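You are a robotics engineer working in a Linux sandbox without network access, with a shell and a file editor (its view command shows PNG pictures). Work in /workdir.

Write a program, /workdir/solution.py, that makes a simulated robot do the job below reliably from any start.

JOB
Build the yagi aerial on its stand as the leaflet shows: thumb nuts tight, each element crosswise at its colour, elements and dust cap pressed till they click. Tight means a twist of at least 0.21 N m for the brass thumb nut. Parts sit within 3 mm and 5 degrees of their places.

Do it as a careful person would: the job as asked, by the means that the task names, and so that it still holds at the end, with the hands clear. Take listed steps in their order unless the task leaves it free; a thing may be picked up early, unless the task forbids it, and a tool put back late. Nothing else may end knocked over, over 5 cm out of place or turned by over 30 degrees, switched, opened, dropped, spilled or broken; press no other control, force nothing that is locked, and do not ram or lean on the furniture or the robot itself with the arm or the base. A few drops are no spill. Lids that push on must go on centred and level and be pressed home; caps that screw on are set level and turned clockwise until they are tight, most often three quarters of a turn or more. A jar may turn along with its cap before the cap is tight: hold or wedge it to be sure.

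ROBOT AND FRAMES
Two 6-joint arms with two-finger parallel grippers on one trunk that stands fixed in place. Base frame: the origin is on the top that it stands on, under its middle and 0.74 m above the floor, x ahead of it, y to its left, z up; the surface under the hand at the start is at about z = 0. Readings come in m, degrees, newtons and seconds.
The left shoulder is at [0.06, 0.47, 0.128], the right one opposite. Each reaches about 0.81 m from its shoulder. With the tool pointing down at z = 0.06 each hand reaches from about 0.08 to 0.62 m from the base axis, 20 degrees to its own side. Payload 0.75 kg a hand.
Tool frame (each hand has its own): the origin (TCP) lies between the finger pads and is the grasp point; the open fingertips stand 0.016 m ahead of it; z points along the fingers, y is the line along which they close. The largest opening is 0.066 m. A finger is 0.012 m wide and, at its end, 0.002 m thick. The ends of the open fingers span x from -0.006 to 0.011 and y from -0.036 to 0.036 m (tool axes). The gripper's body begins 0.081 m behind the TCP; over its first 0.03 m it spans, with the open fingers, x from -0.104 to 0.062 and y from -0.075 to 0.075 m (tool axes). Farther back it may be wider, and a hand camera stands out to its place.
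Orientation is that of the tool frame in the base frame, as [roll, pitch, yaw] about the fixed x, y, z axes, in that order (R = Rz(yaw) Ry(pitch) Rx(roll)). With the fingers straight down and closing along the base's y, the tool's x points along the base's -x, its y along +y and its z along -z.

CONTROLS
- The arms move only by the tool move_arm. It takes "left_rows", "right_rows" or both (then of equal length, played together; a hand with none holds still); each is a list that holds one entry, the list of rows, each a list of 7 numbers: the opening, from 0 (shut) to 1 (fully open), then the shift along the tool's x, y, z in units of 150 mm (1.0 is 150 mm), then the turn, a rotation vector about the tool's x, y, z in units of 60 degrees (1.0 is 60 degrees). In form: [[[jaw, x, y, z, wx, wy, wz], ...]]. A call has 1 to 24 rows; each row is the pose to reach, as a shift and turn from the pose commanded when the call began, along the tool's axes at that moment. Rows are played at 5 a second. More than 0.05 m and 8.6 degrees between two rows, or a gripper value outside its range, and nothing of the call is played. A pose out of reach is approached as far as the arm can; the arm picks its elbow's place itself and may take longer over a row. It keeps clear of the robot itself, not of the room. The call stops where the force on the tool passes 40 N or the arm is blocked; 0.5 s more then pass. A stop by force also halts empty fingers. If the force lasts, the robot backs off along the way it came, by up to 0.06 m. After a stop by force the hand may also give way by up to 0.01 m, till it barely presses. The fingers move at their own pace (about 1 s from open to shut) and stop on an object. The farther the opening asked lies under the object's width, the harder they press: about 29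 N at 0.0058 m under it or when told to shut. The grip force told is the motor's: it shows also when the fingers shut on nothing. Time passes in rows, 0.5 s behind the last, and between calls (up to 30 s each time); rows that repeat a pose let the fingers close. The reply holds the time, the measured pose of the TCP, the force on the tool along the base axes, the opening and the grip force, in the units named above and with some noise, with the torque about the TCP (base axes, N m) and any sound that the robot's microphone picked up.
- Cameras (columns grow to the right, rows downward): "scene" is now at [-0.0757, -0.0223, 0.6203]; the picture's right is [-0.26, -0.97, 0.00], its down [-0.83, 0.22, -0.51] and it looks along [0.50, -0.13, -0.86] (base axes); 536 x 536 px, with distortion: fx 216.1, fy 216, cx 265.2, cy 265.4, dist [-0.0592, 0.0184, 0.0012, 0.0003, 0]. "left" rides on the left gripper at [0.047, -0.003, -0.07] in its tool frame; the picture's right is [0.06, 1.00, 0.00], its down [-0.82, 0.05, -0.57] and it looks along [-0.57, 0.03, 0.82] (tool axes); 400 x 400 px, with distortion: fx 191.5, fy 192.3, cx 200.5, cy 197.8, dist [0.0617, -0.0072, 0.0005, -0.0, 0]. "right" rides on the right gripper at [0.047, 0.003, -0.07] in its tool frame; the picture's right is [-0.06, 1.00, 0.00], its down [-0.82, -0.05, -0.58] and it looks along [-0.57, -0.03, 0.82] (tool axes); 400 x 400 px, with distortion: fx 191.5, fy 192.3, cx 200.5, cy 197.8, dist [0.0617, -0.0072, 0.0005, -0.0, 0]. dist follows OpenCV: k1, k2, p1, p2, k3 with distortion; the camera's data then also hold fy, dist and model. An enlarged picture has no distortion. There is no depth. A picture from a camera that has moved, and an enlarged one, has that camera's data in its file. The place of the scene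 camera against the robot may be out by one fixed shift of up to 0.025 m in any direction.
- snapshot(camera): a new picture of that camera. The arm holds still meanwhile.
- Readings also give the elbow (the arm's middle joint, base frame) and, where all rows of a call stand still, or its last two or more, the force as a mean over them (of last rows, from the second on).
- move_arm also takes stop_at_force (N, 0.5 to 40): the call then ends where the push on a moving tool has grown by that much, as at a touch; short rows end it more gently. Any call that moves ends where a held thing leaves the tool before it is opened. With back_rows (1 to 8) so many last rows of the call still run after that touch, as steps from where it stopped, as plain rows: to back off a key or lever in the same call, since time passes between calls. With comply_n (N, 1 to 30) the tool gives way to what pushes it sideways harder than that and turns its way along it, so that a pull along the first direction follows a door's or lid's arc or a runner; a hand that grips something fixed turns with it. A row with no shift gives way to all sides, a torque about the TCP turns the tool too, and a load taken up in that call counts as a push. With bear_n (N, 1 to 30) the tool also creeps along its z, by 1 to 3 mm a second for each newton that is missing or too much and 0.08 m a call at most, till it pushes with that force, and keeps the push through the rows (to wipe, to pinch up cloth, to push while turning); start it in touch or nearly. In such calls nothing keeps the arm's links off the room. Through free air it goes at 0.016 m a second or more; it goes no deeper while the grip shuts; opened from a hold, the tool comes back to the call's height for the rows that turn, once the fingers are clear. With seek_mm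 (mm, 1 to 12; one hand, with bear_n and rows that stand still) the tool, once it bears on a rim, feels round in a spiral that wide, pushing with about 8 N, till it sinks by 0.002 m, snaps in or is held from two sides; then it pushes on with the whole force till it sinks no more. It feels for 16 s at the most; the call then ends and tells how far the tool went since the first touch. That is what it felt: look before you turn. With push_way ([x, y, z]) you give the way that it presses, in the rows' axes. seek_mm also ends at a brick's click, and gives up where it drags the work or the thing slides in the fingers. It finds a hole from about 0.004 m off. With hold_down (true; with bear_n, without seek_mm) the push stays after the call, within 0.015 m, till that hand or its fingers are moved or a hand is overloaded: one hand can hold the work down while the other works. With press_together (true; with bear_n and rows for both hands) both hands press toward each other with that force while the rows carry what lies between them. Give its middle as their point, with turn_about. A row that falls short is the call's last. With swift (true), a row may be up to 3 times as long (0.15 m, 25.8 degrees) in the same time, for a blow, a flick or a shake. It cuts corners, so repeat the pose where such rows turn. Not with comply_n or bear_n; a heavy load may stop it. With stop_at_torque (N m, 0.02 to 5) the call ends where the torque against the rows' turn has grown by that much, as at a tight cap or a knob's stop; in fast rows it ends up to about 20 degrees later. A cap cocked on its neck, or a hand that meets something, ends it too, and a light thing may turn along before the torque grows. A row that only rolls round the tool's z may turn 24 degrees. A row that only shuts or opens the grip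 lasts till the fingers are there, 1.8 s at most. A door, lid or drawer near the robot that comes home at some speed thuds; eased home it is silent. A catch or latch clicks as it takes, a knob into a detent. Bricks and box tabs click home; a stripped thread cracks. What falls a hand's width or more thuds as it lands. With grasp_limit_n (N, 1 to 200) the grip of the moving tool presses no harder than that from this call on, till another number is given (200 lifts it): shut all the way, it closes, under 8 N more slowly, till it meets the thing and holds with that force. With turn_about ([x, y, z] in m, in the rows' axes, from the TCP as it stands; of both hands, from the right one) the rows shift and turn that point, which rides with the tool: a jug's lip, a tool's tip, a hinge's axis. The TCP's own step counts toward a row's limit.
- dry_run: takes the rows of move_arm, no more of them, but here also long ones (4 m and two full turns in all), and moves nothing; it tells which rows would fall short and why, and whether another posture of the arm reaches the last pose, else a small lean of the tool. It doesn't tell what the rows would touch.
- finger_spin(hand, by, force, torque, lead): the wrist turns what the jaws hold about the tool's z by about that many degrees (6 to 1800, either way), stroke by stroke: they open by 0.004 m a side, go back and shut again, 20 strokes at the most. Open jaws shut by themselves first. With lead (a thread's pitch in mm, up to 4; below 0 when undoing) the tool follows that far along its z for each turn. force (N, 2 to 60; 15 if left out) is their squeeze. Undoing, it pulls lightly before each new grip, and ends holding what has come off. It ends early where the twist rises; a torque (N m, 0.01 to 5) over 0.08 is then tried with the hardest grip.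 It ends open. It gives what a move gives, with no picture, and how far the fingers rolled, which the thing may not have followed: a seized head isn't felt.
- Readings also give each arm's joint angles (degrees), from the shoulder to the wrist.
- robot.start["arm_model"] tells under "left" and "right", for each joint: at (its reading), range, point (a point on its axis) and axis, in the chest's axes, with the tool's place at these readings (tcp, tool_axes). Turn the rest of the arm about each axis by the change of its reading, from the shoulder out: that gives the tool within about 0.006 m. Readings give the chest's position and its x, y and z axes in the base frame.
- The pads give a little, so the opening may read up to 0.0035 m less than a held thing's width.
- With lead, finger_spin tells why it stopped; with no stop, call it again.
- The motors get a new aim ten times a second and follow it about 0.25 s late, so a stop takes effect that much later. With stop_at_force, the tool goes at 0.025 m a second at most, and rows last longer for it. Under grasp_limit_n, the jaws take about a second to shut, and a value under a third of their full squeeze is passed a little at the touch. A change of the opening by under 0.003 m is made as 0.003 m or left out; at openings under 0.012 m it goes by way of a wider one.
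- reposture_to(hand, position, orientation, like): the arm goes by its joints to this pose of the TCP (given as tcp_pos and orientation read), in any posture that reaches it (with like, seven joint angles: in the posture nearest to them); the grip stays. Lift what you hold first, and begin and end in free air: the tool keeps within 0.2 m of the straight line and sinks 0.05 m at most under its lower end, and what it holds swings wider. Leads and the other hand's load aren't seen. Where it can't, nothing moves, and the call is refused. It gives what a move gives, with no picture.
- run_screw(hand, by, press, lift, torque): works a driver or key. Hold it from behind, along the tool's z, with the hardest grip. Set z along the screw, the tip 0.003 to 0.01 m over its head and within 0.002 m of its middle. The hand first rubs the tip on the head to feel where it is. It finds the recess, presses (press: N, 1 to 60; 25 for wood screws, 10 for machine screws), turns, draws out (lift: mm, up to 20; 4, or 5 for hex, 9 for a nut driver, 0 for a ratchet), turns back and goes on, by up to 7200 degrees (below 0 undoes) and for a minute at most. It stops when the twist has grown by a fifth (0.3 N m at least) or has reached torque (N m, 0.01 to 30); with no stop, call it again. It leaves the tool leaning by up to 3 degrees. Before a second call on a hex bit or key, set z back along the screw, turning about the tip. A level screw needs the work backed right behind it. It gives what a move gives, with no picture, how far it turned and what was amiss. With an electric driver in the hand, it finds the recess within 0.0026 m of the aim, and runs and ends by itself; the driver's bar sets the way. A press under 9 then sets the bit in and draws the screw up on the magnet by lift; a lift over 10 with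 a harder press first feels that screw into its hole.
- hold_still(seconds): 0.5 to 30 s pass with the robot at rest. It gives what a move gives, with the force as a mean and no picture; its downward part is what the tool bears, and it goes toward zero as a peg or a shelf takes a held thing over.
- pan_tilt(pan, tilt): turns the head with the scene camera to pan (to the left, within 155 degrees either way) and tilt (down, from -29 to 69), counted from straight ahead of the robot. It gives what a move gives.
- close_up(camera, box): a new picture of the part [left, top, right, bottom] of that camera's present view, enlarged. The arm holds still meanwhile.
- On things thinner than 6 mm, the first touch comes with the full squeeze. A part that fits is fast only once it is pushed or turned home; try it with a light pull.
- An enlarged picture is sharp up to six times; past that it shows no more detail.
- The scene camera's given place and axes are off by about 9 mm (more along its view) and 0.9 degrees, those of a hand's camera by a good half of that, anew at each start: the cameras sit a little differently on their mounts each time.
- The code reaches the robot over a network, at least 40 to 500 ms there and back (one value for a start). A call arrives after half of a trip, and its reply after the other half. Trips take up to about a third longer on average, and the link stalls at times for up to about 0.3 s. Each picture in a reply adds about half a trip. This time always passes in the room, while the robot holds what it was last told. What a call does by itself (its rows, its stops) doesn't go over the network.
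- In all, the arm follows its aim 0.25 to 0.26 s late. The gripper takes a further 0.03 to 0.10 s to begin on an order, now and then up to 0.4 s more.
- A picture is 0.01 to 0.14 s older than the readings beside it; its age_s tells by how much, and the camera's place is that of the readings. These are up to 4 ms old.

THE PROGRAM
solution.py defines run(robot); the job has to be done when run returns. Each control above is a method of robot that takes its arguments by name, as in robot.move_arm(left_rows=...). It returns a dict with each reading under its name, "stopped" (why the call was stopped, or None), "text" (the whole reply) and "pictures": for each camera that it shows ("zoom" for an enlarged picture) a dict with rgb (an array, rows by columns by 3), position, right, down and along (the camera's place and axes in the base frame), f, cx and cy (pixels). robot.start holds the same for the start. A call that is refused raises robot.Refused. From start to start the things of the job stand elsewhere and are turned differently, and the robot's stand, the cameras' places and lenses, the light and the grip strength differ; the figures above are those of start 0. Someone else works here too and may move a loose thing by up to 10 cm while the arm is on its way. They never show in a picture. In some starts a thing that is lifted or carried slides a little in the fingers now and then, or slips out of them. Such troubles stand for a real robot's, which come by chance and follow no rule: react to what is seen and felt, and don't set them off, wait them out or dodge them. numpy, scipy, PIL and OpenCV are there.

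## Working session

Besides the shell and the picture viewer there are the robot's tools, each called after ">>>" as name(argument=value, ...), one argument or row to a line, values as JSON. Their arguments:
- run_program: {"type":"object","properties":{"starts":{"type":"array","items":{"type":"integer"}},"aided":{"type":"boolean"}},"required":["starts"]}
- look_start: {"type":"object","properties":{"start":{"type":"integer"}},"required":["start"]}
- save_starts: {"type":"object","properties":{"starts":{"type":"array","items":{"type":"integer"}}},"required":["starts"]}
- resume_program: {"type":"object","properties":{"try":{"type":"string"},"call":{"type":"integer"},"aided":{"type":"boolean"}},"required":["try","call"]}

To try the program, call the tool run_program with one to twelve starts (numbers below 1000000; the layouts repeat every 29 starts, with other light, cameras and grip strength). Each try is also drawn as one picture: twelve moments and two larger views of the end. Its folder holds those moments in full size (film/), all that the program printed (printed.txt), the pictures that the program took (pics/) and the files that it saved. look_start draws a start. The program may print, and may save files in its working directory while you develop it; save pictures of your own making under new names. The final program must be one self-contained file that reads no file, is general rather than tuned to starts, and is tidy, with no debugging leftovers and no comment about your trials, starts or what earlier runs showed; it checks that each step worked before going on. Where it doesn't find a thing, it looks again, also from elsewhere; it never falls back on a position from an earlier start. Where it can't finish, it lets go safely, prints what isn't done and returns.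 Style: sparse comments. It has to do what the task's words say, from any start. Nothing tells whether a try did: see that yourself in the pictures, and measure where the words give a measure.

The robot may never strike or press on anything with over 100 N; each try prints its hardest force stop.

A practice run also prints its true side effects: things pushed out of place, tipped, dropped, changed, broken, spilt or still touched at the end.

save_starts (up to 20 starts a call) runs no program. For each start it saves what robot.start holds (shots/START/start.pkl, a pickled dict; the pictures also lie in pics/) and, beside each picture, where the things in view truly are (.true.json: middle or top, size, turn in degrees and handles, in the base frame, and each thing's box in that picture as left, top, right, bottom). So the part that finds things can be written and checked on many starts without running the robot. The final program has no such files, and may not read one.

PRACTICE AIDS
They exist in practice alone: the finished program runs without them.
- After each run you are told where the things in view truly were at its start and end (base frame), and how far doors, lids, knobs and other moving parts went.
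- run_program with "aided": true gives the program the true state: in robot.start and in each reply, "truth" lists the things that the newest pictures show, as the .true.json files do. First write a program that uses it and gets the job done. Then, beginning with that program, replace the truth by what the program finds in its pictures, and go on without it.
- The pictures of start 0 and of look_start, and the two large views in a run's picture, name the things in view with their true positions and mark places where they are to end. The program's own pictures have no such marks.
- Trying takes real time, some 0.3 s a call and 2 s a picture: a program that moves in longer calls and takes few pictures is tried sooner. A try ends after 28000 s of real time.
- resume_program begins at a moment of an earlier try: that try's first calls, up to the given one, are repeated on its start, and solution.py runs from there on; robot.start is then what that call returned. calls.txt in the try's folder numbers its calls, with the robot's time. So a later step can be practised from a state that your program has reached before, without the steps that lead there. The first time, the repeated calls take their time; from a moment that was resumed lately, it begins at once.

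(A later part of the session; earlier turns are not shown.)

```bash
cd /workdir; cat src/d_arm.py src/g_hands.py
```

```text
WIDEST = 0.066
LEAD = np.array([[-0.15, -1.9, -0.7, 0, 0, 0], [0.15, -0.1, 0, 0, 0, 0]]) * RAD
STIFFNESS = np.array([43, 265, 227, 10, 37, 10])


class Trouble(Exception):
    """A step did not work out."""


class Arm:
    """One arm: its readings, its errors as far as they are known, and moves that allow for joint friction."""

    def __init__(self, robot, hand):
        self.robot, self.hand = robot, hand
        self.chain = Chain(robot.start['arm_model'][hand], np.array(robot.start['chest position']))
        self.lens = robot.start['pictures'][hand]
        self.nominal_eye = inv(tool_pose(robot.start, hand)) @ camera_pose(self.lens)
        self.errors = np.zeros(18)
        self.lead, self.way = LEAD.copy(), np.zeros(6, int)
        self.synced = self.clicked = False
        self.jaw, self.load, self.hold, self.origin = 1.0, None, None, None
        self.note(robot.start)
        self.aim, self.order = self.q.copy(), self.chain.fk(self.q)

    def angles(self, T):
        q = self.chain.ik(T)
        return self.chain.refined(self.q, T) if q is None or abs(q - self.q).max() > 0.02 else q

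    def listen(self, reply):
        self.clicked |= bool(re.search('heard.*(snap|click)', reply.get('text', '')))
        return reply

    def note(self, reply):
        self.reply = self.listen(reply)
        self.q = np.array(reply[self.hand + '_joint angles'])[Chain.USED] * RAD
        self.q = self.angles(tool_pose(reply, self.hand))
        self.width = reply[self.hand + '_gripper_width']
        return reply

    def bent(self, q, errors=None):
        e = self.errors if errors is None else errors
        return e[:6] + e[6:12] * self.chain.weight(q)

    def pose(self, q=None, errors=None):
        q = self.q if q is None else q
        return self.chain.fk(q + self.bent(q, errors))

    def mount(self, errors=None):
        return nudged(self.nominal_eye, (self.errors if errors is None else errors)[12:])

    def slope(self, q):
        """How the camera's pose changes with each of the errors."""
        T, pts, axes = self.chain.links(q + self.bent(q))
        J = np.hstack([np.cross(axes, apply(T, self.mount()[:3, 3]) - pts), axes]).T
        return np.hstack([J, J * self.chain.weight(q), np.kron(np.eye(2), T[:3, :3])])

    def solve(self, T, margin=4 * RAD):
        """The readings at which the tool is truly at T, or None."""
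        q = self.chain.ik(T)
        if q is None:
            return None
        q = q - self.bent(q - self.bent(q))
        return q if self.chain.allows(q, margin) else None

    def sync(self):
        """Makes the commanded pose known again, by commanding the present one."""
        T = self.chain.fk(self.q)
        self.note(self.robot.reposture_to(hand=self.hand, position=list(T[:3, 3]), like=self.reply[self.hand + '_joint angles'],
                                          orientation=list(Rotation.from_matrix(T[:3, :3]).as_euler('xyz', degrees=True))))
        self.aim, self.order, self.lead, self.synced = self.angles(T), T, LEAD.copy(), True

    def play(self, rows, order, **options):
        """Plays rows that end at the pose order; returns why they stopped, if they did."""
        reply = self.note(self.robot.move_arm(**{self.hand + '_rows': [np.array(rows).tolist()]}, **options))
        if reply['stopped']:
            self.aim, self.order, self.synced = self.q.copy(), tool_pose(reply, self.hand), False
        elif 'out of reach' in reply['text']:
            self.sync()
        else:
            self.order = order
        return reply['stopped']

    def send(self, aims, **options):
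        """Plays joint aims as rows."""
        legs = [step for a, b in zip([self.aim] + aims, aims) for step in self.chain.steps(a, b)]
        for k in range(0, len(legs), 24):
            if k and self.order is not legs[k - 1][1]:
                return self.send([q for q, _ in legs[k:]], **options)
            back, (aim, order) = inv(self.order), legs[k:k + 24][-1]
            self.aim = aim
            rows = [[self.jaw, *(D[:3, 3] / 0.15), *(rotvec(D[:3, :3]) / RAD / 60)] for D in (back @ T for _, T in legs[k:k + 24])]
            if self.play(rows, order, **options):
                return self.reply['stopped']
        return None

    def follow(self, path, learn=True, **options):
        """Goes along a path of readings; each joint is led by what it lagged when it last went that way."""
        before, aims, joints = self.q, [], np.arange(6)
        aim, at, way = self.aim, self.q, self.way
        for q in path:
            moving = (abs(q - at) > 0.04 * RAD) | (joints > 2)
            way = np.where(moving, (q > at) & (joints < 3), way)
            aim, at = np.where(moving, q + self.lead[way, joints], aim), np.where(moving, q, at)
            aims.append(aim)
        stop = self.send(aims + [aim], **options)
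        self.way = way
        if learn and not stop:
            miss = path[-1] - self.q
            sure = (abs(self.q - before) > 0.05 * RAD) | (miss * (2 * way - 1) > 0) | (joints > 2)
            change = np.clip(aim - self.q - self.lead[way, joints], -0.6 * RAD, 0.6 * RAD)
            self.lead[way, joints] += sure * change * [0.4, 0.6, 0.5, 0.3, 0.3, 0.3]
            self.lead[1 - way, joints] += sure * change * [0.25, 0.1, 0.3, 0, 0, 0]
            self.synced &= bool(abs(self.lead - LEAD).max() < 1.7 * RAD)
        return stop

    def grip(self, width, **options):
        self.jaw = float(np.clip(width / WIDEST, 0, 1))
        self.send([self.aim], **options)
        return self.width

    def take(self, thing):
        self.grip(0)
        self.load, self.hold, self.origin = thing, inv(self.pose()) @ thing.T, self.pose()
        return self.width

    def roll(self, angle, pace=23 * RAD, **options):
        """Turns the last joint alone, clockwise as seen along the fingers."""
        count = max(1, math.ceil(abs(angle) / pace))
        for chunk in np.array_split(np.full(count, angle / count), math.ceil(count / 24)):
            turns = np.cumsum(chunk)
            self.aim = self.aim + np.eye(6)[5] * turns[-1] * self.chain.side
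            if self.play([[self.jaw, 0, 0, 0, 0, 0, turn / RAD / 60] for turn in turns], self.order @ frame(R=rz(turns[-1])), **options):
                return self.reply['stopped']
        return None

    def line(self, T, step=0.01):
        """Readings along the straight way to T, or None."""
        start = self.pose()
        x = between(start, T)
        count = max(1, math.ceil(np.linalg.norm(x[:3]) / step), math.ceil(np.linalg.norm(x[3:]) / (step * 8)))
        path = [self.solve(nudged(start, x * k / count), RAD) for k in range(1, count + 1)]
        if any(q is None for q in path) or abs(np.diff([self.q] + path, axis=0)).max() > 1:
            return None
        return path

    def move(self, T, step=0.01, **options):
        path = self.line(T, step)
        if path is None:
            raise Trouble('a pose is out of reach')
        return self.follow(path, **options)

    def settle(self, T, within=0.0007, point=(0, 0, 0), tries=5):
        """Corrects the tool's pose until this point of it is near where T has it; height counts half."""
        for left in range(tries, -1, -1):
            miss = np.linalg.norm((apply(self.pose(), point) - apply(T, point)) * [1, 1, 0.5])
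            if miss < within or not left:
                return miss
            self.move(T, 0.02)

    def bear(self, T, force, point, stir=0.0):
        """Aims beyond T so far that this point of the tool presses straight down with about that force; it may circle by stir (m)."""
        circle = [self.solve(shifted(T, rz(a * RAD) @ EX * stir * (a < 400)), 0) for a in (range(0, 500, 60) if stir else (0, 0))]
        if any(q is None for q in circle):
            raise Trouble('a pose is out of reach')
        strain = self.chain.jacobian(circle[-1]).T @ np.r_[-EZ, np.cross(T[:3, :3] @ point, -EZ)] * force / STIFFNESS
        return self.follow([self.q + (circle[-1] + strain - self.q) * t for t in (0.4, 0.6, 0.8)] + [q + strain for q in circle], False)

    def look(self, place, span, held=False):
        """An enlarged view of span (m) round a place; with held, in the tool's frame."""
        lens = self.lens
        p = apply(inv(self.mount() if held else self.pose() @ self.mount()), place)
        depth, side = max(p[2], 0.03), len(lens['rgb'])
        size = int(np.clip(span * lens['f'] / depth, side / 6, side))
        corner = np.clip([lens['cx'], lens['cy']] + lens['f'] * p[:2] / depth - size / 2, 0, side - size).astype(int).tolist()
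        pic = self.listen(self.robot.close_up(camera=self.hand, box=corner + [c + size for c in corner]))['pictures']['zoom']
        self.q = self.angles(camera_pose(pic) @ inv(self.nominal_eye))
        return View(pic, self.mount() if held else self.pose() @ self.mount())

    def fingers(self, held=False):
        return [s if held else s.moved(self.pose()) for s in finger_solids(self.width)]


BACK = 0.035


class Grasp:
    """A way to hold a part: the tool's pose in the part's frame, and the width between the fingers."""

    def __init__(self, point, approach, closing, width, cost=0.0, centre=3.2):
        self.T = frame(point, np.c_[np.cross(closing, approach), closing, approach]) @ frame(mm(-centre, 0, -16))
        self.width, self.cost, self.opening = width * MM, cost, (width + 14) * MM


def backed(T, distance):
    return T @ frame([0, 0, -distance])


def raised(T, height):
    return shifted(T, EZ * height)


def squared(hold, kind):
    """The hold with the part's sides flat on the pads."""
    closing = hold[1, :3]
    side = unit(closing * [1, 1, 0] if kind in COLOUR else closing * (abs(closing) == abs(closing).max()))
    return hold @ frame(R=rot(np.cross(side, closing)))


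@functools.lru_cache(None)
def grasps(kind):
    """Ways to carry a part as it lies."""
    if kind in ORDER:
        down = EX
        styles = ([(mm(-3.2, 0, 11), EY, 24, 0.3), (mm(3.5, 0, 9), EZ, 42, 0), (mm(3, 0, 27), EY, 10, 1), (mm(2.5, 0, -7.5), EY, 8, 1.5)]
                  if kind == 'white' else [(mm(3.6, 0, 14), EY, 18, 0), (mm(3, 0, 4), EZ, 32.6, 0.3), (mm(2.5, 0, -7.5), EY, 8, 1.2)])
    else:
        down, width = -EZ, 30 if kind == 'nut' else 16
        styles = [(mm(0, 0, 4 if kind == 'nut' else 5), rz(a * RAD)[:, 0], width, 0) for a in range(0, 180, 15)]
    found, alone = [], [Thing(kind, np.eye(4))]
    for (point, closing, width, cost), tilt, side, rise in itertools.product(styles, (0, 15, -15, 30, -30), (1, -1), (0, 2.5)):
        lift = (rise + 5 * abs(math.sin(tilt * RAD))) * MM
        if kind in ORDER or not rise:
            grasp = Grasp(point - down * lift, rot(closing * tilt * RAD) @ down, closing * side, width,
                          cost + abs(tilt) / (30 if kind in ORDER else 5) + rise / 3, dict(nut=0.0, cap=2.0).get(kind, 3.2))
            if gap(gripper(round(width) + 5), grasp.T, alone) > 0.0014:
                found.append(grasp)
    return found


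@functools.lru_cache(None)
def slanted(kind):
    """Ways to take a lying element so that the hand can stand it up."""
    found = []
    for tilt, cost in ((40, 0), (35, 0.3), (44, 0.3)):
        approach = np.array([math.cos(tilt * RAD), 0, -math.sin(tilt * RAD)])
        if kind == 'white':
            corner, wire = mm(-8, 0, 20.9), mm(0, 0, 13.7)
            point = corner + approach * ((wire - corner) @ approach - 3 * MM) + np.cross(EY, approach) * MM
        else:
            point = mm(4.2, 0, 15.8) + np.cross(EY, approach) * 5 * MM
        found.append(Grasp(point, approach, EY, 24 if kind == 'white' else 18, cost))
    return found


def levelled(part, T):
    """The nearest pose in which a part lies flat, and the angle to it."""
    turn = np.cross(-T[:3, 0] if part.kind in ORDER else T[:3, 2], EZ)
    middle = frame(apply(T, part.shape.solids[0].corners.mean(0)))
    return middle @ frame(R=rot(turn)) @ inv(middle) @ T, np.linalg.norm(turn)


class Hands(Cell):
    """Finding, taking and laying down loose things."""

    def __init__(self, robot):
        super().__init__(robot)
        self.lost, self.failures = [], 0

    def reachable(self, arm, T, opening, things, back=BACK):
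        """How free (up to 5 mm) the fingers are on their way in to T; below zero where they cannot go."""
        qs = [arm.solve(backed(T, d)) for d in (0, back)]
        if any(q is None or q[4] < 0.22 or q[2] < 0.33 for q in qs):
            return -1.0
        hand = gripper(round(opening / MM / 2) * 2)
        if lowest(hand, T) < -0.001 or gap(hand, T, things, 0.002) < 0.0002:
            return -1.0
        tall = self.room(arm, qs[1], [t for t in things if t.hi[2] > 0.1], opening, 0.02) / 4
        return min([gap(hand, backed(T, d), things, 0.005) for d in (0.003, 0.012, 0.024)] + [self.room(arm, qs[1], things, opening, 0.005), tall])

    def choices(self, T, options, things, arms=None, count=6):
        """The best (cost, arm, grasp) for a part at T."""
        ranked = []
        for arm, grasp in itertools.product(arms or self.arms, options):
            q = arm.solve(T @ grasp.T)
            if q is not None:
                lean = math.acos(min(1, -(T @ grasp.T)[2, 2]))
                whim = self.dice.uniform(0, 0.7) * self.failures
                ranked.append((grasp.cost + 0.5 * lean + 0.15 * self.effort(q, arm.q) + max(0, 0.8 - q[2]) * 2 + whim, arm, grasp))
        found = []
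        for cost, arm, grasp in sorted(ranked, key=lambda r: r[0]):
            if len(found) >= count and cost > sorted(f[0] for f in found)[count - 1]:
                break
            for spare, extra in ((14, 0), (9, 0.8), (6, 2)):
                fitted = copy.copy(grasp)
                fitted.opening = grasp.width + spare * MM
                room = self.reachable(arm, T @ grasp.T, fitted.opening, things)
                if room > 0.0015:
                    found.append((cost + extra + max(0, 0.0045 - room) * 700, arm, fitted))
                    if room > 0.003:
                        break
        return sorted(found, key=lambda f: f[0])[:count]

    def inspect(self, place, arms=None, skip=0, span=0.2):
        """Looks closely at a place and what lies round it."""
        options = []
        for arm in sorted(arms or self.arms, key=lambda a: np.linalg.norm(a.chain.base[:2] - place[:2])):
            tall = [s for t in self.things() if t.kind != 'pole' and t.hi[2] > 0.015 and (t.built or t.kind not in STOCK) for s in t.solids]
            around = place + mm(*[[x, y, 2] for x in (-12, 0, 12) for y in (-12, 0, 12)])
            for q in self.viewpoints(arm, place, (0.19,) if not skip else (0.19, 0.25)):
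                eye = (arm.pose(q) @ arm.mount())[:3, 3]
                hidden = np.mean(np.any([s.hides(eye, around) for s in tall], 0))
                options.append((self.effort(q, arm.q) + 4 * hidden + 1.5 * (1 + arm.pose(q)[2, 2]) * 8, arm, q))
            if len(options) > 3:
                break
        options.sort(key=lambda o: o[0])
        for _, arm, q in options[min(skip * 5, len(options) - 1):]:
            if self.route(arm, q) is not None:
                arm.jaw = 1.0
                self.travel(arm, q)
                self.sight([arm.look(place, span)], place[:2], span * 1.4, True, arm.fingers())
                return

    def loose(self, kind):
        return [t for t in self.parts if t.kind == kind and not t.built]

    def confirm(self, part):
        """Makes sure of a part's pose; false if it is not there."""
        for skip in range(3):
            if part not in self.parts or part.sure:
                break
            self.inspect(part.middle, skip=skip)
        if part in self.parts and not part.sure:
            self.parts.remove(part)
        return part in self.parts

    def find(self, kind, near):
        """A loose part of this kind, closely seen."""
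        def hiding_places():
            yield from self.lost
            yield None
            yield from (np.array([0.15, y, 0.01]) for y in (0.62, -0.62))
            yield from (apply(self.stand.T, mm(x, 0, 10)) for x in (-20, 90, 400, 490, 250))
            yield from (np.array([x, y, 0.01]) for x, y in itertools.product((0.06, 0.3), (0.64, -0.64)))
            yield from (np.array([x, y * side, 0.01]) for side, x in zip((1, -1, 1, -1), (0.2, 0.33, 0.46, 0.1)) for y in np.arange(-0.6, 0.61, 0.15))
            yield None
        for place in hiding_places():
            while self.loose(kind):
                part = min(self.loose(kind), key=lambda t: np.linalg.norm(t.middle - near) - 0.05 * t.sure)
                if self.confirm(part) and part.kind == kind:
                    self.lost = []
                    return part
                self.lost.append(part.middle)
            if place is None:
                self.survey()
            else:
                self.inspect(place, span=0.3)
        raise Trouble('no %s part is to be found' % kind)

    def refit(self, view, thing, T, slack, turn, covers):
        """The pose of a thing that should be within slack (m) of T."""
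        scale = view.pixels(MM, apply(T, thing.shape.solids[0].corners.mean(0)))
        paint = view.paint.get(PAINT.get(thing.kind, thing.kind))
        reaches = tuple(int(np.clip(k * scale, 3, 14)) for k in (3, 2, 1.2, 0.8))
        prior = doubt(slack, turn)
        fits = [fit_shape([view], thing.shape, T, prior, covers, reaches, paint)]
        if fits[0].score < 0.68:
            fits.append(best_fit(view, thing.shape, [T], 2 * slack / MM * scale, prior, covers, 1, reaches, paint))
        return max(fits, key=lambda fit: fit.score)

    def covers(self, arm, place, *without):
        near = [t for t in self.things(*without) if t.kind != 'pole' and max((t.lo - place).max(), (place - t.hi).max()) < 0.07]
        load = [s.moved(arm.pose() @ arm.hold) for s in arm.load.shape.solids] if arm.load else []
        return arm.fingers() + load + [s for t in near for s in t.solids]

    def pick(self, arm, part, grasp):
        arm.jaw = min(1.0, grasp.opening / WIDEST)
        self.travel(arm, arm.solve(backed(part.T @ grasp.T, BACK), 0))
        for distance in (0.02, 0.009):
            view, covers = arm.look(part.middle, 0.085), self.covers(arm, part.middle, part)
            fit = self.refit(view, part, part.T, 0.005, 1.5 if part.kind in COLOUR else 5, covers)
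            self.debug('pick', part.kind, arm.hand, 'score', fit.score, 'shift', between(part.T, fit.T) * [1e3, 1e3, 1e3, 57, 57, 57], 'low', lowest(part.shape, fit.T) * 1e3)
            if fit.score < 0.48 or abs(fit.T[:3, 3] - part.T[:3, 3]).max() > 0.016:
                part.sure = False
                arm.move(backed(arm.pose(), 0.02))
                raise Trouble('the %s part is not where it was' % part.kind)
            flat, tilt = levelled(part, fit.T)
            if tilt < 6 * RAD:
                fit = self.refit(view, part, flat, 0.002, (0.1, 0.1, 3), covers)
            part.put(fit.T)
            arm.move(backed(part.T @ grasp.T, distance), 0.005)
        goal = part.T @ grasp.T
        arm.settle(backed(goal, 0.009))
        arm.move(goal, 0.003)
        miss = arm.settle(goal, 0.0009, tries=2)
        self.debug('   at', between(goal, arm.pose()) * [1e3, 1e3, 1e3, 57, 57, 57], arm.reply[arm.hand + '_wrist_force'])
        if miss > 0.0025:
            part.sure = False
            arm.move(backed(arm.pose(), 0.03), learn=False)
            raise Trouble('the fingers do not get round the %s part' % part.kind)
        width = arm.take(part)
        self.debug('   width', width * 1e3, grasp.width * 1e3)
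        if not grasp.width - 0.005 < width < grasp.width + 0.003:
            self.release(arm, grasp.opening)
            raise Trouble('the fingers missed the %s part' % part.kind)
        arm.move(raised(arm.pose(), 0.03))
        self.check_hold(arm)

    def check_hold(self, arm, turn=0.7, covers=()):
        """Measures how the load sits in the fingers; returns the view, in the base frame."""
        part = arm.load
        view = arm.look(apply(arm.hold, mm(0, 0, -4)), 0.1, True)
        covers = arm.fingers(True) + [s.moved(inv(arm.pose())) for s in covers]
        hold, pads = squared(arm.hold, part.kind), frame(mm(3, 0, 11))
        fit = self.refit(view, part, hold, 0.002, (1.2, turn, 1.2), covers)
        angles = (0, -10, 10, -22, 22, -35, 35) if fit.score < 0.62 else (0, -8, 8)
        slid = max((self.refit(view, part, pads @ frame(R=ry(a * RAD)) @ inv(pads) @ hold, 0.005, (2, 5, 2), covers) for a in angles), key=lambda f: f.score)
        self.debug('   hold', part.kind, fit.score, between(arm.hold, fit.T) * [1e3, 1e3, 1e3, 57, 57, 57], 'loose', slid.score, between(arm.hold, slid.T)[[0, 2, 4]] * [1e3, 1e3, 57])
        fit = slid if slid.score > fit.score + 0.06 else fit
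        if fit.score < 0.45 or arm.width < 0.004:
            raise Trouble('the %s part has slipped' % part.kind)
        arm.hold, view.pose = fit.T, arm.pose() @ view.pose
        return view

    def release(self, arm, opening, back=BACK):
        part = arm.load
        part.put(arm.pose() @ arm.hold)
        part.sure, arm.load = False, None
        arm.grip(opening)
        arm.move(backed(arm.pose(), back))

    def lay(self, arm, T, opening):
        part = arm.load
        self.travel(arm, arm.solve(raised(T, 0.025) @ inv(arm.hold), 0))
        self.check_hold(arm)
        arm.move(raised(T, 0.008) @ inv(arm.hold))
        arm.move(T @ inv(arm.hold), 0.003)
        self.release(arm, opening)
        part.put(T)
        part.sure = True

    def put_back(self, arm):
        """Returns the load to where it was taken, or notes where it fell."""
        load = arm.load
        if arm.grip(0) < 0.004:
            arm.load = None
            self.lost = [arm.pose()[:3, 3] * [1, 1, 0] + 0.01 * EZ]
            if load is self.boom:
                self.boom = None
            else:
                self.parts.remove(load)
            return
        T = raised(arm.origin, max(0, load.lo[2] - lowest(load.shape, arm.origin @ arm.hold)))
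        self.travel(arm, arm.solve(raised(T, 0.03), 0))
        arm.move(raised(T, 0.001), 0.003)
        self.release(arm, arm.width + 0.012)

    def spots(self, part, near, extra=()):
        """Free places on the bench for a part, the nearest first."""
        things = self.things(part) + list(extra)
        places = [np.array([x, y, 0.0]) for x in np.arange(0.13, 0.48, 0.025) for y in np.arange(-0.6, 0.61, 0.04)]
        disc = Shape(0)
        disc.solids = [prism((0, 0), 0.036, 0.001, 0.02, 16)]
        return (p for p in sorted(places, key=lambda p: np.linalg.norm((p - near)[:2])) if gap(disc, frame(p), things, 0.012) >= 0.012)

    def restage(self, part, takers, near, extra=()):
        """Lays a part where one of the takers, each (arm, grasp), can get it."""
        things = self.things(part)
        carriers = [c for arm in self.arms for c in self.choices(part.T, grasps(part.kind), things, [arm], 5)]
        carriers.sort(key=lambda c: c[0])
        best, half = None, 0.008 if part.kind == 'white' else 0.006
        for count, p in enumerate(self.spots(part, near, extra) if carriers else []):
            if best and count > best[-1] + 12:
                break
            for yaw, (taker, slant) in itertools.product(np.arange(12) * 30 * RAD, takers):
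                T = lying(p + EZ * half, yaw) if part.kind in ORDER else frame(p, rz(yaw))
                q = taker.solve(T @ slant.T, 12 * RAD)
                if q is None or q[4] < 0.5 or q[2] < 0.7:
                    continue
                base = slant.cost + 2 * np.linalg.norm((p - near)[:2]) + 0.3 * abs(q[3]) + 0.1 * abs(q[5])
                if best and base + carriers[0][0] > best[0] or self.reachable(taker, T @ slant.T, slant.opening + 0.01, things + list(extra)) < 0.004:
                    continue
                for cost, arm, grasp in carriers:
                    there = arm.solve(T @ grasp.T)
                    if there is not None:
                        cost += base + 0.15 * self.effort(there, arm.solve(part.T @ grasp.T)) + 0.3 * (arm is not taker)
                        if (not best or cost < best[0]) and self.reachable(arm, T @ grasp.T, grasp.opening, things) > 0.003:
                            best = (cost, arm, grasp, T, count)
        if not best:
            raise Trouble('no way to move the %s part' % part.kind)
        _, arm, grasp, T, _ = best
        self.debug('restage', part.kind, arm.hand, 'width', grasp.width, 'open', grasp.opening, 'from', part.middle * 1e3, 'to', T[:3, 3] * 1e3)
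        self.pick(arm, part, grasp)
        self.lay(arm, T, grasp.width + 0.012)

    def fetch(self, kind, takers, near):
        """Gets a part of this kind into the hand of one of the takers; returns that arm."""
        for moved in range(3):
            part = self.find(kind, near)
            things = self.things(part)
            direct = [c for arm in self.arms for c in self.choices(part.T, [g for a, g in takers if a is arm], things, [arm], 1)]
            cost, arm, grasp = min(direct, key=lambda c: c[0], default=(9, None, None))
            self.debug('fetch', kind, part.middle * 1e3, 'cost', cost)
            if cost < 2.5 + 2 * moved:
                self.pick(arm, part, grasp)
                return arm
            self.restage(part, takers if kind in ORDER else [(a, g) for a, g in takers if g is grasps(kind)[0]], near)
        raise Trouble('the %s part is hard to get at' % kind)
```

```bash
cd /workdir; cat src/f_cell.py src/xdev.py
```

```text
class Thing:
    def __init__(self, kind, T, shape=None, sure=False):
        self.kind, self.shape, self.sure = kind, shape or SHAPES[kind], sure
        self.built = self.clicked = False
        self.put(T)

    def put(self, T):
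        if self.kind in ORDER and T[2, 0] > 0.3:
            T = T @ frame(R=rz(math.pi))
        self.T, self.solids, self.points = T, [s.moved(T) for s in self.shape.solids], apply(T, self.shape.points)
        self.lo, self.hi = self.points.min(0), self.points.max(0)
        self.middle = self.solids[0].corners.mean(0)


def fixture(kind, *solids):
    shape = Shape(0)
    shape.solids = list(solids)
    return Thing(kind, np.eye(4), shape)


def wires(solid, step):
    """Points on the lines between a solid's corners that lie on its surface."""
    P = [a + (b - a) * t for a, b in itertools.combinations(solid.corners, 2)
         for t in np.linspace(0, 1, 2 + int(np.linalg.norm(b - a) / step))]
    P = np.array(P)[solid.distance(np.array(P)) > -1e-4]
    return P[np.unique(np.floor(P / step), axis=0, return_index=True)[1]]


@functools.lru_cache(None)
def gripper(width):
    """The hand at this opening (mm), in the tool's frame."""
    s = Shape(0)
    lump = Solid([mm(x, y, z) for x, z in ((-30, -76), (-72, -72), (-110, -92), (-90, -145), (-30, -145)) for y in (-32, 32)])
    s.solids = finger_solids(width * MM) + [
        block(mm(-33, -39 - width / 2, -81), mm(29, 39 + width / 2, -54)), block(mm(-39, -79, -119), mm(39, 79, -77)),
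        block(mm(30, -23, -108), mm(66, 23, -67)), block(mm(-43, -39, -230), mm(43, 39, -115)), lump]
    tips = mm(*[[x, side * (width / 2 + y), 16] for x in (-1.8, 3.2, 8.2) for y in (0, 2.3) for side in (-1, 1)])
    s.points = np.vstack([tips] + [wires(solid, 0.008 if k < 2 else 0.02) for k, solid in enumerate(s.solids)])
    return s


def gap(shape, T, things, most=0.03):
    """The clearance between a shape at T and the things, up to most."""
    P = apply(T, shape.points)
    lo, hi, back = P.min(0), P.max(0), inv(T)
    for thing in things:
        if (thing.lo - hi).max() > most or (lo - thing.hi).max() > most:
            continue
        near = P[((P > thing.lo - most) & (P < thing.hi + most)).all(1)]
        if len(near):
            most = min(most, *(solid.distance(near).min() for solid in thing.solids))
        near = apply(back, thing.points[((thing.points > lo - most) & (thing.points < hi + most)).all(1)])
        if len(near):
            most = min(most, *(solid.distance(near).min() for solid in shape.solids))
    return most


def lowest(shape, T):
    return (shape.points @ T[2, :3]).min() + T[2, 3]


class Cell:
    """The robot, what is known of its bench, and safe ways across it."""

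    def __init__(self, robot):
        self.robot = robot
        self.arms = [Arm(robot, hand) for hand in ('left', 'right')]
        self.body = [fixture('trunk', prism((0, 0), 0.06, 0, 0.04)), fixture('pole', prism((0, 0), 0.035, 0, 0.7))]
        self.body += [fixture('base', prism(arm.chain.base, 0.112, 0, 0.021, 8), prism(arm.chain.base, 0.08, 0, 0.17)) for arm in self.arms]
        self.furniture, self.parts, self.stand, self.boom = [], [], None, None
        self.scene_error, self.dice = np.eye(4), np.random.default_rng(0)

    def things(self, *without):
        every = self.body + self.furniture + [self.stand, self.boom] + self.parts
        return [t for t in every if t is not None and t not in without and all(t is not arm.load for arm in self.arms)]

    def room(self, arm, q, things, width=None, most=0.03):
        """The clearance of hand, forearm and load at these readings."""
        T, pts, _ = arm.chain.links(q + arm.bent(q))
        hand = gripper(round((arm.width if width is None else width) / MM / 2) * 2)
        least = gap(hand, T, things, min(most, lowest(hand, T)))
        forearm = np.linspace(pts[2], pts[3], 6)
        least = min([least] + [s.distance(forearm).min() - 0.04 for t in things if t.hi[2] > 0.2 for s in t.solids])
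        if arm.load is not None:
            least = gap(arm.load.shape, T @ arm.hold, things, min(least, lowest(arm.load.shape, T @ arm.hold)))
        return least

    def route(self, arm, goal, start=None):
        """Readings to pass on the way to goal, or None."""
        start, things = arm.q if start is None else start, self.things()
        ends = [(arm.pose(q), self.room(arm, q, things)) for q in (start, goal)]

        def free(a, b, margin=0.025):
            count = max(2, int(abs((b - a) * [3, 3, 2, 1, 1, 1]).max() / (0.04 if arm.load is self.boom else 0.07)))
            for t in sorted(np.arange(1, count + 1) / count, key=lambda t: abs(t - 0.5)):
                q = a + (b - a) * t
                T = arm.pose(q)
                need = min([margin] + [room - 0.002 + 10 * margin * np.linalg.norm(T[:3, 3] - U[:3, 3]) for U, room in ends])
                if self.room(arm, q, things) < need:
                    return False
            return True

        def above(T, height):
            qs = (arm.solve(frame([*(T[:2, 3] + (arm.chain.base[:2] - T[:2, 3]) * k), max(height, T[2, 3])], T[:3, :3]), RAD) for k in (0, 0.15))
            return next((q for q in qs if q is not None), None)

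        def ways():
            yield []
            for height in (0.11, 0.17, 0.24):
                up, over = (above(T, height) for T, _ in ends)
                yield from ([up], [over], [up, over])
            up, over = (above(T, 0.15) for T, _ in ends)
            for x, y, z in itertools.product((0.29, 0.25, 0.32), (0.15, 0.3, 0.0), (0.17, 0.23)):
                middle = arm.solve(frame([x, y * np.sign(arm.chain.base[1]), z], pointing(0)), 0)
                if middle is not None:
                    turn = [np.r_[middle[:5], q[5]] for q in (start, goal)]
                    yield from ([up, *turn, over], [up, turn[0], over], [up, turn[1], over])
        for way in ways():
            path = [start] + [q for q in way if q is not None] + [goal]
            if all(free(a, b) for a, b in zip(path, path[1:])):
                return path[1:]
        for margin in (0.022, 0.012):
            path = self.explore(arm, start, goal, functools.partial(free, margin=margin))
            if path:
                return path
        return None

    def explore(self, arm, start, goal, free):
        """Grows a tree of free moves from either end till the two meet."""
        trees = [[start]], [[goal]]
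        for k in range(1200):
            mine, other = trees[k % 2], trees[1 - k % 2]
            branch = mine[-self.dice.integers(min(len(mine), 8)) - 1] if k % 4 < 2 else mine[self.dice.integers(len(mine))]
            q = branch[-1] + self.dice.normal(0, [0.2, 0.15, 0.2, 0.3, 0.3, 0.6]) * self.dice.uniform(0.1, 1.3)
            if arm.chain.allows(q, 0.1) and q[4] > 0.3 and q[2] > 0.35 and abs(q[3]) < 2.4 and free(branch[-1], q):
                mine.append(branch + [q])
                nearest = min(other, key=lambda b: self.effort(b[-1], q))
                if free(q, nearest[-1]):
                    path, short = (mine[-1] + nearest[::-1])[::1 - 2 * (k % 2)], [0]
                    while short[-1] < len(path) - 1:
                        at = short[-1]
                        short.append(next(j for j in range(len(path) - 1, at, -1) if j == at + 1 or free(path[at], path[j])))
                    return [path[j] for j in short[1:]]
        return None

    def travel(self, arm, goal):
        for other in self.arms:
            if other is not arm:
                self.park(other)
        self.drive(arm, goal)

    def drive(self, arm, goal):
        if not arm.synced:
            arm.sync()
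        path = goal is not None and self.route(arm, goal)
        if not path:
            raise Trouble('no free way for the %s arm' % arm.hand)
        stop = arm.follow(path)
        if stop:
            raise Trouble(stop)

    def park(self, arm):
        goal = np.array([-72, -17, 94, 0, 103, 0]) * RAD
        if abs(arm.q - goal).max() > 0.1:
            self.drive(arm, goal)

    def viewpoints(self, arm, place, distances=(0.19,), leans=(0, -25, 20), step=30):
        """Readings at which the camera has place just above its fingers."""
        things = self.things()
        for distance, lean, yaw in itertools.product(distances, leans, range(0, 360, step)):
            T = frame(R=pointing(yaw * RAD, lean * RAD))
            T[:3, 3] = place - apply(T @ arm.mount(), unit(np.array([0, -0.36, 1])) * distance)
            q = arm.solve(T)
            if q is not None and q[4] > 0.3 and self.room(arm, q, things) > 0.028:
                yield q

    def effort(self, a, b):
        return float(abs((a - b) * [1.5, 1.5, 1, 1, 1, 1]).max())

    def solids(self, *kinds):
        return [s for t in self.things() if t.kind in kinds for s in t.solids]

    def floor(self, p):
        plate = self.stand.solids[0]
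        return 0.008 if plate.distance(np.array([p[0], p[1], 0.004])) < 0 else 0.0

    def scene_views(self, pans=(0, 28, -28)):
        spots = {0: [(0.3, 0.2), (0.3, -0.2), (0.55, 0), (0.15, 0)], 28: [(0.2, 0.55), (0.48, 0.5)], -28: [(0.2, -0.55), (0.48, -0.5)]}
        views = []
        for arm in self.arms:
            self.park(arm)
        for pan in pans:
            self.robot.pan_tilt(pan=pan, tilt=56)
            whole = self.robot.snapshot(camera='scene')['pictures']['scene']
            view = View(whole, self.scene_error @ camera_pose(whole))
            for spot in spots[pan]:
                size = int(view.f * 0.8)
                corner = np.clip(view.project([*spot, 0]) - size / 2, 0, view.w - size).astype(int).tolist()
                pic = self.robot.close_up(camera='scene', box=corner + [c + size for c in corner])['pictures']['zoom']
                views.append(View(pic, self.scene_error @ camera_pose(pic)))
        return views

    def find_fixtures(self):
        for _ in range(3):
            views = self.scene_views()
            T = find_stand(views[:4], self.solids('trunk', 'base'))
            if T is not None:
                break
        else:
            raise Trouble('the stand is not to be seen')
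        self.stand = Thing('stand', frame([*T[:2, 3], 0], rz(heading(T[:, 0]))))
        self.scene_error = self.stand.T @ inv(T)
        for view in views:
            view.pose = self.scene_error @ view.pose
        self.survey(views)

    def survey(self, views=None):
        """Finds everything that the head's camera shows."""
        views = views or self.scene_views()
        if self.boom is None or not self.boom.built:
            T = find_boom(views, self.solids('trunk', 'base', 'stand'))
            if T is not None:
                self.boom = Thing('boom', frame([*T[:2, 3], 0.02], rz(heading(T[:, 0]))))
        if not self.furniture:
            self.furniture = [Thing('furniture', T, shape) for shape, T in find_furniture(views, self.solids('trunk', 'base', 'boom'))]
        self.sight(views, (0.3, 0), 1.5, False)

    def sight(self, views, centre, size, close, covers=()):
        """Brings the list of loose parts in line with what these views show."""
        things = [t for t in self.things() if t.kind != 'pole']
        big = [s for t in things if t.kind not in STOCK or t.built for s in t.solids] + list(covers)
        hidden = [s for t in things if t.built or t.kind in ('trunk', 'base', 'boom') or t.hi[2] > 0.1 for s in t.solids] + list(covers)
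        spots = [(colour, p, view) for view in views for colour, p in blobs(view, hidden)]
        if not any(t.kind == 'black' and (t.built or t.sure and np.linalg.norm(t.middle[:2] - centre) > size) for t in self.parts):
            spots += [('black', p, min(views, key=lambda v: abs(v.project(p) - v.w / 2).max())) for p in dark_spots(views, centre, size, hidden)]
        found = []
        for colour, p, view in sorted(spots, key=lambda s: abs(s[2].project(s[1]) - s[2].w / 2).max()):
            if any(colour == c and np.linalg.norm(p - t.middle) < (0.012 if close else 0.022) for c, t, _ in found):
                continue
            kind, fit = recognise(view, colour, p, big, self.floor)
            if fit.score > 0.52 and fit.shown > 0.4 or colour != 'black' and fit.score > 0.3:
                sure = close and fit.shown > 0.65 and fit.score > 0.6 and view.pixels(MM, p) > 1.2
                found.append((colour, Thing(kind, fit.T, sure=bool(sure)), fit.score))
        blacks = sorted((f for f in found if f[0] == 'black'), key=lambda f: -f[2])
        found = [thing for colour, thing, _ in found if colour != 'black'] + [f[1] for f in blacks[:1]]

        def exposed(thing):
            P = thing.solids[0].corners
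            return any(v.inside(v.project(P), 6).all() and not any(s.hides(v.eye, P, 0.003).any() for s in big) for v in views)
        for old in [t for t in self.things() if t.kind in STOCK and not t.built]:
            alike = [t for t in found if COLOUR.get(t.kind, t.kind) == COLOUR.get(old.kind, old.kind)]
            twin = min(alike, key=lambda t: np.linalg.norm(t.middle - old.middle), default=None)
            apart = 1.0 if twin is None else np.linalg.norm(twin.middle - old.middle)
            if apart < 0.024:
                found.remove(twin)
                if twin.sure or not (old.sure and apart < 0.016 or close):
                    old.kind, old.shape, old.sure = twin.kind, twin.shape, twin.sure
                    old.put(twin.T)
            elif exposed(old) and (close or old.kind != 'black' or twin):
                self.parts.remove(old)
        self.parts += found

    def measure_fingers(self, arm):
        """Where the camera sits against the fingertips: (pose in the tool's frame, information)."""
        results = []
        for width in (0.04, WIDEST):
            arm.grip(width)
            view = arm.look(mm(0, 0, 8), 0.09, True)
            guesses = [frame(view.pose[:3, 2] * depth) for depth in np.arange(-0.015, 0.016, 0.005)]
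            fit = best_fit(view, finger_shape(arm.width), guesses, 45, doubt(0.01, 0.6))
            if fit.score > 0.4:
                results.append((inv(fit.T) @ view.pose, about(fit.info, fit.T[:3, 3], view.eye)))
        return results

    def calibrate(self):
        """Learns each arm's errors and the stand's true place from views of the stand."""
        sigma = np.r_[np.array([1.2, 1.2, 1.2, 2.5, 2.5, 2.5]) * RAD, np.array([0.01, 0.06, 0.1, 0.5, 0.5, 0.5]) * RAD, [0.006] * 3, [0.6 * RAD] * 3]
        prior = np.diag(np.r_[sigma, sigma, 0.03, 0.03, 0.0004, 0.03 * RAD, 0.03 * RAD, 1.5 * RAD] ** -2.0)
        first, mounts, sights, fit_floor = self.stand.T, [], [], np.linalg.inv(doubt(0.0005, 0.12))

        def rows(k, q):
            arm, J = self.arms[k], np.zeros((6, 42))
            J[:, 18 * k:18 * k + 18], J[:, 36:] = arm.slope(q), -np.eye(6)
            J[:3, 39:] = -np.cross(np.eye(3), (arm.pose(q) @ arm.mount())[:3, 3] - self.stand.T[:3, 3]).T
            return J

        def adjust():
            for _ in range(4):
                x = np.r_[self.arms[0].errors, self.arms[1].errors, between(first, self.stand.T)]
                terms = [(np.eye(6, 42, 18 * k + 12), between(self.arms[k].mount(), M), W) for k, M, W in mounts]
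                terms += [(rows(k, q), between(self.arms[k].pose(q) @ self.arms[k].mount(), self.stand.T @ M), W) for k, q, M, W in sights]
                H, g = prior.copy(), -prior @ x
                for J, r, W in terms:
                    W = W / max(1, (r @ W @ r / 20) ** 0.5)
                    H, g = H + J.T @ W @ J, g + J.T @ W @ r
                step = np.linalg.solve(H, g)
                for k, arm in enumerate(self.arms):
                    arm.errors = arm.errors + step[18 * k:18 * k + 18]
                before = self.stand.T
                self.stand.put(nudged(before, step[36:]))
                self.scene_error = self.stand.T @ inv(before) @ self.scene_error
                for thing in self.furniture + self.parts + [self.boom] * bool(self.boom):
                    thing.put(self.stand.T @ inv(before) @ thing.T)
            return np.linalg.inv(H)

        def floored(info, floor):
            return np.linalg.inv(np.linalg.inv(info + doubt(1, 60)) + floor)
        cov = adjust()
        for k, arm in enumerate(self.arms):
            options = [(q, x) for x in (45, 130, 425) for q in self.viewpoints(arm, apply(self.stand.T, mm(x, 0, 25)), (0.22,), (0, -30, 30, -50), 30)
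                       if arm.pose(q)[2, 3] > 0.115 and self.room(arm, q, self.things(), most=0.06) > 0.055]
            good = 0
            while options and good < 10:
                def gain(option):
                    J = rows(k, option[0])
                    return np.linalg.slogdet(np.eye(6) + np.linalg.solve(4 * fit_floor, J @ cov @ J.T))[1] - 1.2 * self.effort(arm.q, option[0])
                q, x = options.pop(int(np.argmax([gain(o) for o in options])))
                self.travel(arm, q)
                if not any(m[0] == k for m in mounts):
                    mounts += [(k, M, floored(info, fit_floor / 4)) for M, info in self.measure_fingers(arm)]
                    cov = adjust()
                mark = apply(self.stand.T, mm(x, 0, 25))
                view = arm.look(mark, 0.26)
                J = rows(k, arm.q)
                vague = np.linalg.inv(about(np.linalg.inv(J @ cov @ J.T + fit_floor), view.eye, mark))
                spread = np.sqrt(np.diag(vague)[:3].max())
                offsets = [np.zeros(6)] + list(self.dice.multivariate_normal(np.zeros(6), vague, 40 if spread > 0.004 else 0))
                guesses = [nudged(frame(mark), d) @ inv(frame(mark)) @ self.stand.T for d in offsets]
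                covers = arm.fingers() + self.solids('boom')
                fit = best_fit(view, SHAPES['stand'], guesses, view.pixels(0.008 + 3 * spread, mark),
                               about(np.linalg.inv(vague * 4), mark, self.stand.T[:3, 3]), covers, 5, (12, 8, 5, 3))
                if fit.score > 0.5:
                    good += 1
                    sights.append((k, arm.q, inv(fit.T) @ view.pose, floored(about(fit.info, fit.T[:3, 3], view.eye), fit_floor)))
                    cov = adjust()
                self.debug('cal', arm.hand, x, 'score', fit.score, 'spread', spread * 1e3, 'miss', (apply(fit.T, mm(x, 0, 25)) - mark) * 1e3)
            if good < 4 or not any(m[0] == k for m in mounts):
                raise Trouble('the %s camera does not make out the stand' % arm.hand)
        self.debug('errors', [np.r_[a.errors[:12] / RAD, a.errors[12:15] * 1e3, a.errors[15:] / RAD] for a in self.arms], self.stand.T[:3, 3] * 1e3)
        self.debug('resid', np.array([between(self.arms[k].pose(q) @ self.arms[k].mount(), self.stand.T @ M) for k, q, M, W in sights]).std(0) * [1e3, 1e3, 1e3, 57, 57, 57])


import pickle,time,os,traceback
from PIL import Image
np.set_printoptions(precision=2,suppress=True,linewidth=170)
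LOG=open('log.txt','w'); T0=time.time()
class Proxy:
    def __init__(s,robot): s.r=robot; s.n=0; s.start=robot.start; s.Refused=robot.Refused; s.truth={}; s.clock=0
    def __getattr__(s,k):
        f=getattr(s.r,k)
        def g(**kw):
            r=f(**kw); s.n+=1; s.clock=r.get('clock',s.clock)
            for l in r.get('text','').split('\n'):
                if l and not l.startswith(('clock','left_','right_','chest','head pan','stops so far')) and 'joints allow' not in l and k not in('close_up','snapshot') or 'heard' in l: print('   SAY',s.n,l[:300],file=LOG,flush=True)
            return r
        return g
def debug(self,*a): print(f'[{self.robot.n}]',*[round(float(x),3) if isinstance(x,(float,np.floating)) else x for x in a],file=LOG,flush=True)
def snap(self,tag,place=None,size=90):
    self.robot.pan_tilt(pan=0,tilt=56); w=self.robot.snapshot(camera='scene')['pictures']['scene']; v=View(w,self.scene_error@camera_pose(w))
    c=np.clip(v.project(apply(self.stand.T,mm(40,0,60)) if place is None else place)-size/2,0,536-size).astype(int).tolist()
    z=self.robot.close_up(camera='scene',box=c+[x+size for x in c])['pictures']['zoom']
    Image.fromarray(z['rgb']).save(f'snap_{self.robot.n:04d}_{tag}.png')
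def save(c,name):
    arms=[{**{k:v for k,v in a.__dict__.items() if k not in('robot','chain')},'load':None if a.load is None else 'boom' if a.load is c.boom else c.parts.index(a.load)} for a in c.arms]
    th=lambda t:None if t is None else dict(kind=t.kind,T=t.T,sure=t.sure,built=t.built,corners=[s.corners for s in t.shape.solids],rows=t.shape.rows if t.kind=='furniture' else None,extra={k:v for k,v in t.__dict__.items() if k in('slot','home','clicked')})
    extra={k:v for k,v in c.__dict__.items() if k not in('robot','arms','body','furniture','parts','stand','boom') and isinstance(v,(int,float,list,dict,np.ndarray,bool))}
    try: pickle.dumps(extra)
    except Exception: extra=dict(scene_error=c.scene_error)
    pickle.dump(dict(n=c.robot.n,start=c.robot.start,arms=arms,furniture=[th(t) for t in c.furniture],parts=[th(t) for t in c.parts],stand=th(c.stand),boom=th(c.boom),extra=extra),open(f'ck_{name}.pkl','wb'))
    c.debug('CHECKPOINT',name,'calls',c.robot.n,'clock',c.robot.clock,'real',round(time.time()-T0),'cpu',round(time.process_time()))
def load(robot,path):
    d=pickle.load(open(path,'rb')); robot.start=d['start']; robot.n=d['n']; c=Job(robot)
    for a,s in zip(c.arms,d['arms']): a.__dict__.update(s)
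    def th(x):
        if x is None: return None
        sh=None
        if x['kind']=='furniture': sh=Shape(0); sh.solids=[Solid(k) for k in x['corners']]; sh.rows=x['rows']
        t=Thing(x['kind'],x['T'],sh,x['sure']); t.built=x['built']; t.__dict__.update(x.get('extra',{})); return t
    c.furniture=[th(x) for x in d['furniture']]; c.parts=[th(x) for x in d['parts']]; c.stand=th(d['stand']); c.boom=th(d['boom']); c.__dict__.update(d['extra'])
    for a in c.arms: a.load=c.boom if a.load=='boom' else None if a.load is None else c.parts[a.load]
    return c
Cell.debug=debug; Cell.snap=snap
def trace():
    f=Arm.follow
    def g(self,path,learn=True,**o):
        q0=self.q.copy(); a0=self.aim.copy(); r=f(self,path,learn,**o)
        print('      want',(path[-1]-q0)/RAD,'aim+',(self.aim-a0)/RAD,'got',(self.q-q0)/RAD,'lag',(self.aim-self.q)/RAD,'miss',between(self.pose(path[-1]),self.pose())[:3]*1e3,len(path),file=LOG,flush=True); return r
    Arm.follow=g

def go(c,first=0,last=99):
    steps=c.steps()
    for k,(name,step) in list(enumerate(steps))[first:last]:
        c.debug('STEP',k,name)
        try: why=c.attempt(step)
        except Exception:
            print(traceback.format_exc(),file=LOG,flush=True); print('CRASH',k,traceback.format_exc()[-300:]); save(c,'crash'); return
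        if why:
            c.debug('FAILED',k,why); print('FAILED',k,why); save(c,'fail'); return
        save(c,f's{k}')
    c.debug('DONE'); print('DONE')
```

```bash
cd /workdir; sed -n 82,140p runs/035_start0/log.txt | cut -c1-220
```

```text
[195] STEP 4 tighten thumb nut 1
[195] fetch nut [427.07 196.92   7.45] cost 0.078
[197] pick nut left score 0.822 shift [-2.23  2.15  1.3  -0.87 -0.56 -0.03] low -1.537
[199] pick nut left score 0.786 shift [ 0.2  -0.35  0.54 -0.51 -0.07 -0.16] low -1.195
[205]    at [-0.31 -0.41  1.48 -0.06  0.08 -0.11] [1.3, -1.7, 3.6]
[206]    width 28.8 30.0
[208]    hold nut 0.798 [-0.23  1.02 -0.15  0.1   0.29  0.  ] loose 0.808 [ 0.15 -0.48  1.04]
[210]    hold nut 0.774 [ 0.19 -0.07 -0.2   0.05  0.2   0.  ] loose 0.783 [ 0.68 -0.64  1.19]
[211]    site 0.643 [ 1.02  0.39 -0.79  0.03 -0.05 -0.  ]
[218]    hold nut 0.758 [ 0.57  0.06 -1.12 -0.6  -0.65  0.01] loose 0.787 [-0.35 -0.39 -2.74]
[218]    set [ 2.61 -4.24 12.43  0.05  0.55 -0.05] [2.4, -6.1, 12.3]
[223]    hold nut 0.816 [-1.08  0.01  1.18  0.21  0.32  0.  ] loose 0.822 [-0.6   0.77  1.27]
[223]    set [-0.78  1.    6.59  0.2   0.11 -0.16] [2.0, -7.6, -0.8]
[224]    roll None 327.994 [0.13, 0.23, 0.09] [2.2, -7.9, -6.2] [287.99 125.09  84.43] 368.7
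[226]    height [-0.72  0.09  6.48]
[234]    roll None 329.228 [-0.08, -0.13, 0.06] [2.8, -3.0, -4.7] [288.19 124.88  85.74] 384.1
[236]    height [-0.87 -0.22  5.81]
[242]    roll None 328.458 [0.29, 0.12, 0.04] [3.2, -5.7, 7.9] [288.69 124.59  81.58] 398.2
[244]    height [-0.76  0.05  4.75]
[250]    roll None 327.795 [0.13, -0.2, -0.01] [-4.1, 7.1, -1.1] [289.47 123.88  82.49] 412.4
[252]    height [-0.64 -0.05  3.44]
[258]    roll None 327.911 [0.05, -0.12, 0.05] [-4.6, 6.1, 0.6] [288.38 124.59  80.37] 426.7
[260]    height [-0.41 -0.15  2.29]
[267]    roll None 328.611 [0.33, -0.01, -0.01] [0.3, -1.3, 6.5] [288.3  125.09  79.07] 444.3
[269]    height [-0.6   0.01  1.2 ]
   SAY 276 stopped in row 11 (left hand): the held thing left the tool; the commanded pose is now the measured one
[276]    roll stopped in row 11 (left hand): the held thing left the tool; the commanded pose is now the measured one 284.24 [-0.02, -0.01, 0.0] [1.7, -0.8, 0.1] [309.29 127.91  80.38] 463.1
[278]    height [-1.74 -1.07  0.07]
   SAY 284 stopped in row 14 (left hand): the torque grew by the amount asked; the commanded pose is now the measured one
[284]    roll stopped in row 14 (left hand): the torque grew by the amount asked; the commanded pose is now the measured one 70.187 [-0.15, -0.08, 0.18] [-10.2, 8.3, 8.0] [264.82 118.41  82.31] 478.0
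[286]    height [-0.42 -0.74 -0.26]
[293]    roll None 143.842 [0.06, -0.12, 0.36] [5.6, -9.5, -0.3] [295.52 118.42  79.37] 496.7
[295]    height [-0.95  0.13  0.02]
   SAY 301 stopped in row 3 (left hand): the torque grew by the amount asked; the commanded pose is now the measured one
[301]    roll stopped in row 3 (left hand): the torque grew by the amount asked; the commanded pose is now the measured one 23.324 [0.16, 0.07, -0.22] [-0.5, -1.3, -2.2] [288.4  122.06  77.3 ] 508.8
[303]    height [-0.41  0.82  0.27]
   SAY 309 stopped in row 5 (left hand): the torque grew by the amount asked; the commanded pose is now the measured one
[309]    roll stopped in row 5 (left hand): the torque grew by the amount asked; the commanded pose is now the measured one 22.151 [-0.04, -0.05, -0.12] [0.6, -1.2, -1.6] [288.92 123.76  79.61] 518.8
[311]    height [-0.17  0.45  0.23]
   SAY 317 stopped in row 6 (left hand): the torque grew by the amount asked; the commanded pose is now the measured one
[317]    roll stopped in row 6 (left hand): the torque grew by the amount asked; the commanded pose is now the measured one 23.813 [-0.05, 0.0, -0.18] [-0.7, 0.5, -2.2] [288.6  122.46  78.71] 528.5
[319]    height [-0.06  0.71  0.27]
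   SAY 322 stopped in row 6 (left hand): the torque grew by the amount asked; the commanded pose is now the measured one
[322]    roll stopped in row 6 (left hand): the torque grew by the amount asked; the commanded pose is now the measured one 24.75 [0.12, 0.14, -0.17] [1.5, -2.5, 0.4] [288.3  122.46  79.01] 534.8
[324]    height [-0.22  0.75  0.39]
   SAY 327 stopped in row 15 (left hand): the held thing left the tool; the commanded pose is now the measured one
[327]    roll stopped in row 15 (left hand): the held thing left the tool; the commanded pose is now the measured one 86.412 [-0.05, -0.09, -0.08] [0.3, -0.2, -0.4] [269.76 114.81  78.65] 545.2
[329]    height [ 1.37  0.81 -0.37]
   SAY 334 stopped in row 1 (left hand): the force on the tool passed its limit at 52 N (the readings are from after the stop); the commanded pose is now the measured one
[337]    roll None 322.985 [0.04, 0.08, 0.06] [-0.3, 1.0, 0.1] [279.52 104.42  82.22] 567.0
[339]    height [-0.83  0.37 -0.06]
   SAY 340 stopped in row 12 (left hand): the force on the tool passed its limit at 50 N (the readings are from after the stop); the commanded pose is now the measured one
   SAY 345 stopped in row 3 (left hand): the torque grew by the amount asked; the commanded pose is now the measured one
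[345]    roll stopped in row 3 (left hand): the torque grew by the amount asked; the commanded pose is now the measured one 24.569 [-0.15, -0.09, -0.16] [-2.8, 3.0, 0.6] [281.58 129.79  77.01] 579.0
[347]    height [ 0.98 -0.29  0.39]
[352] TROUBLE the thumb nut does not get tight
[352] fetch nut [289.49 124.04  69.85] cost 0.079
[355] pick nut left score 0.748 shift [-0.83  1.01 -1.39 -0.48  0.76  0.35] low 58.109
[357] pick nut left score 0.687 shift [ 0.16 -0.38  1.02 -0.01  0.25  0.12] low 59.216
```

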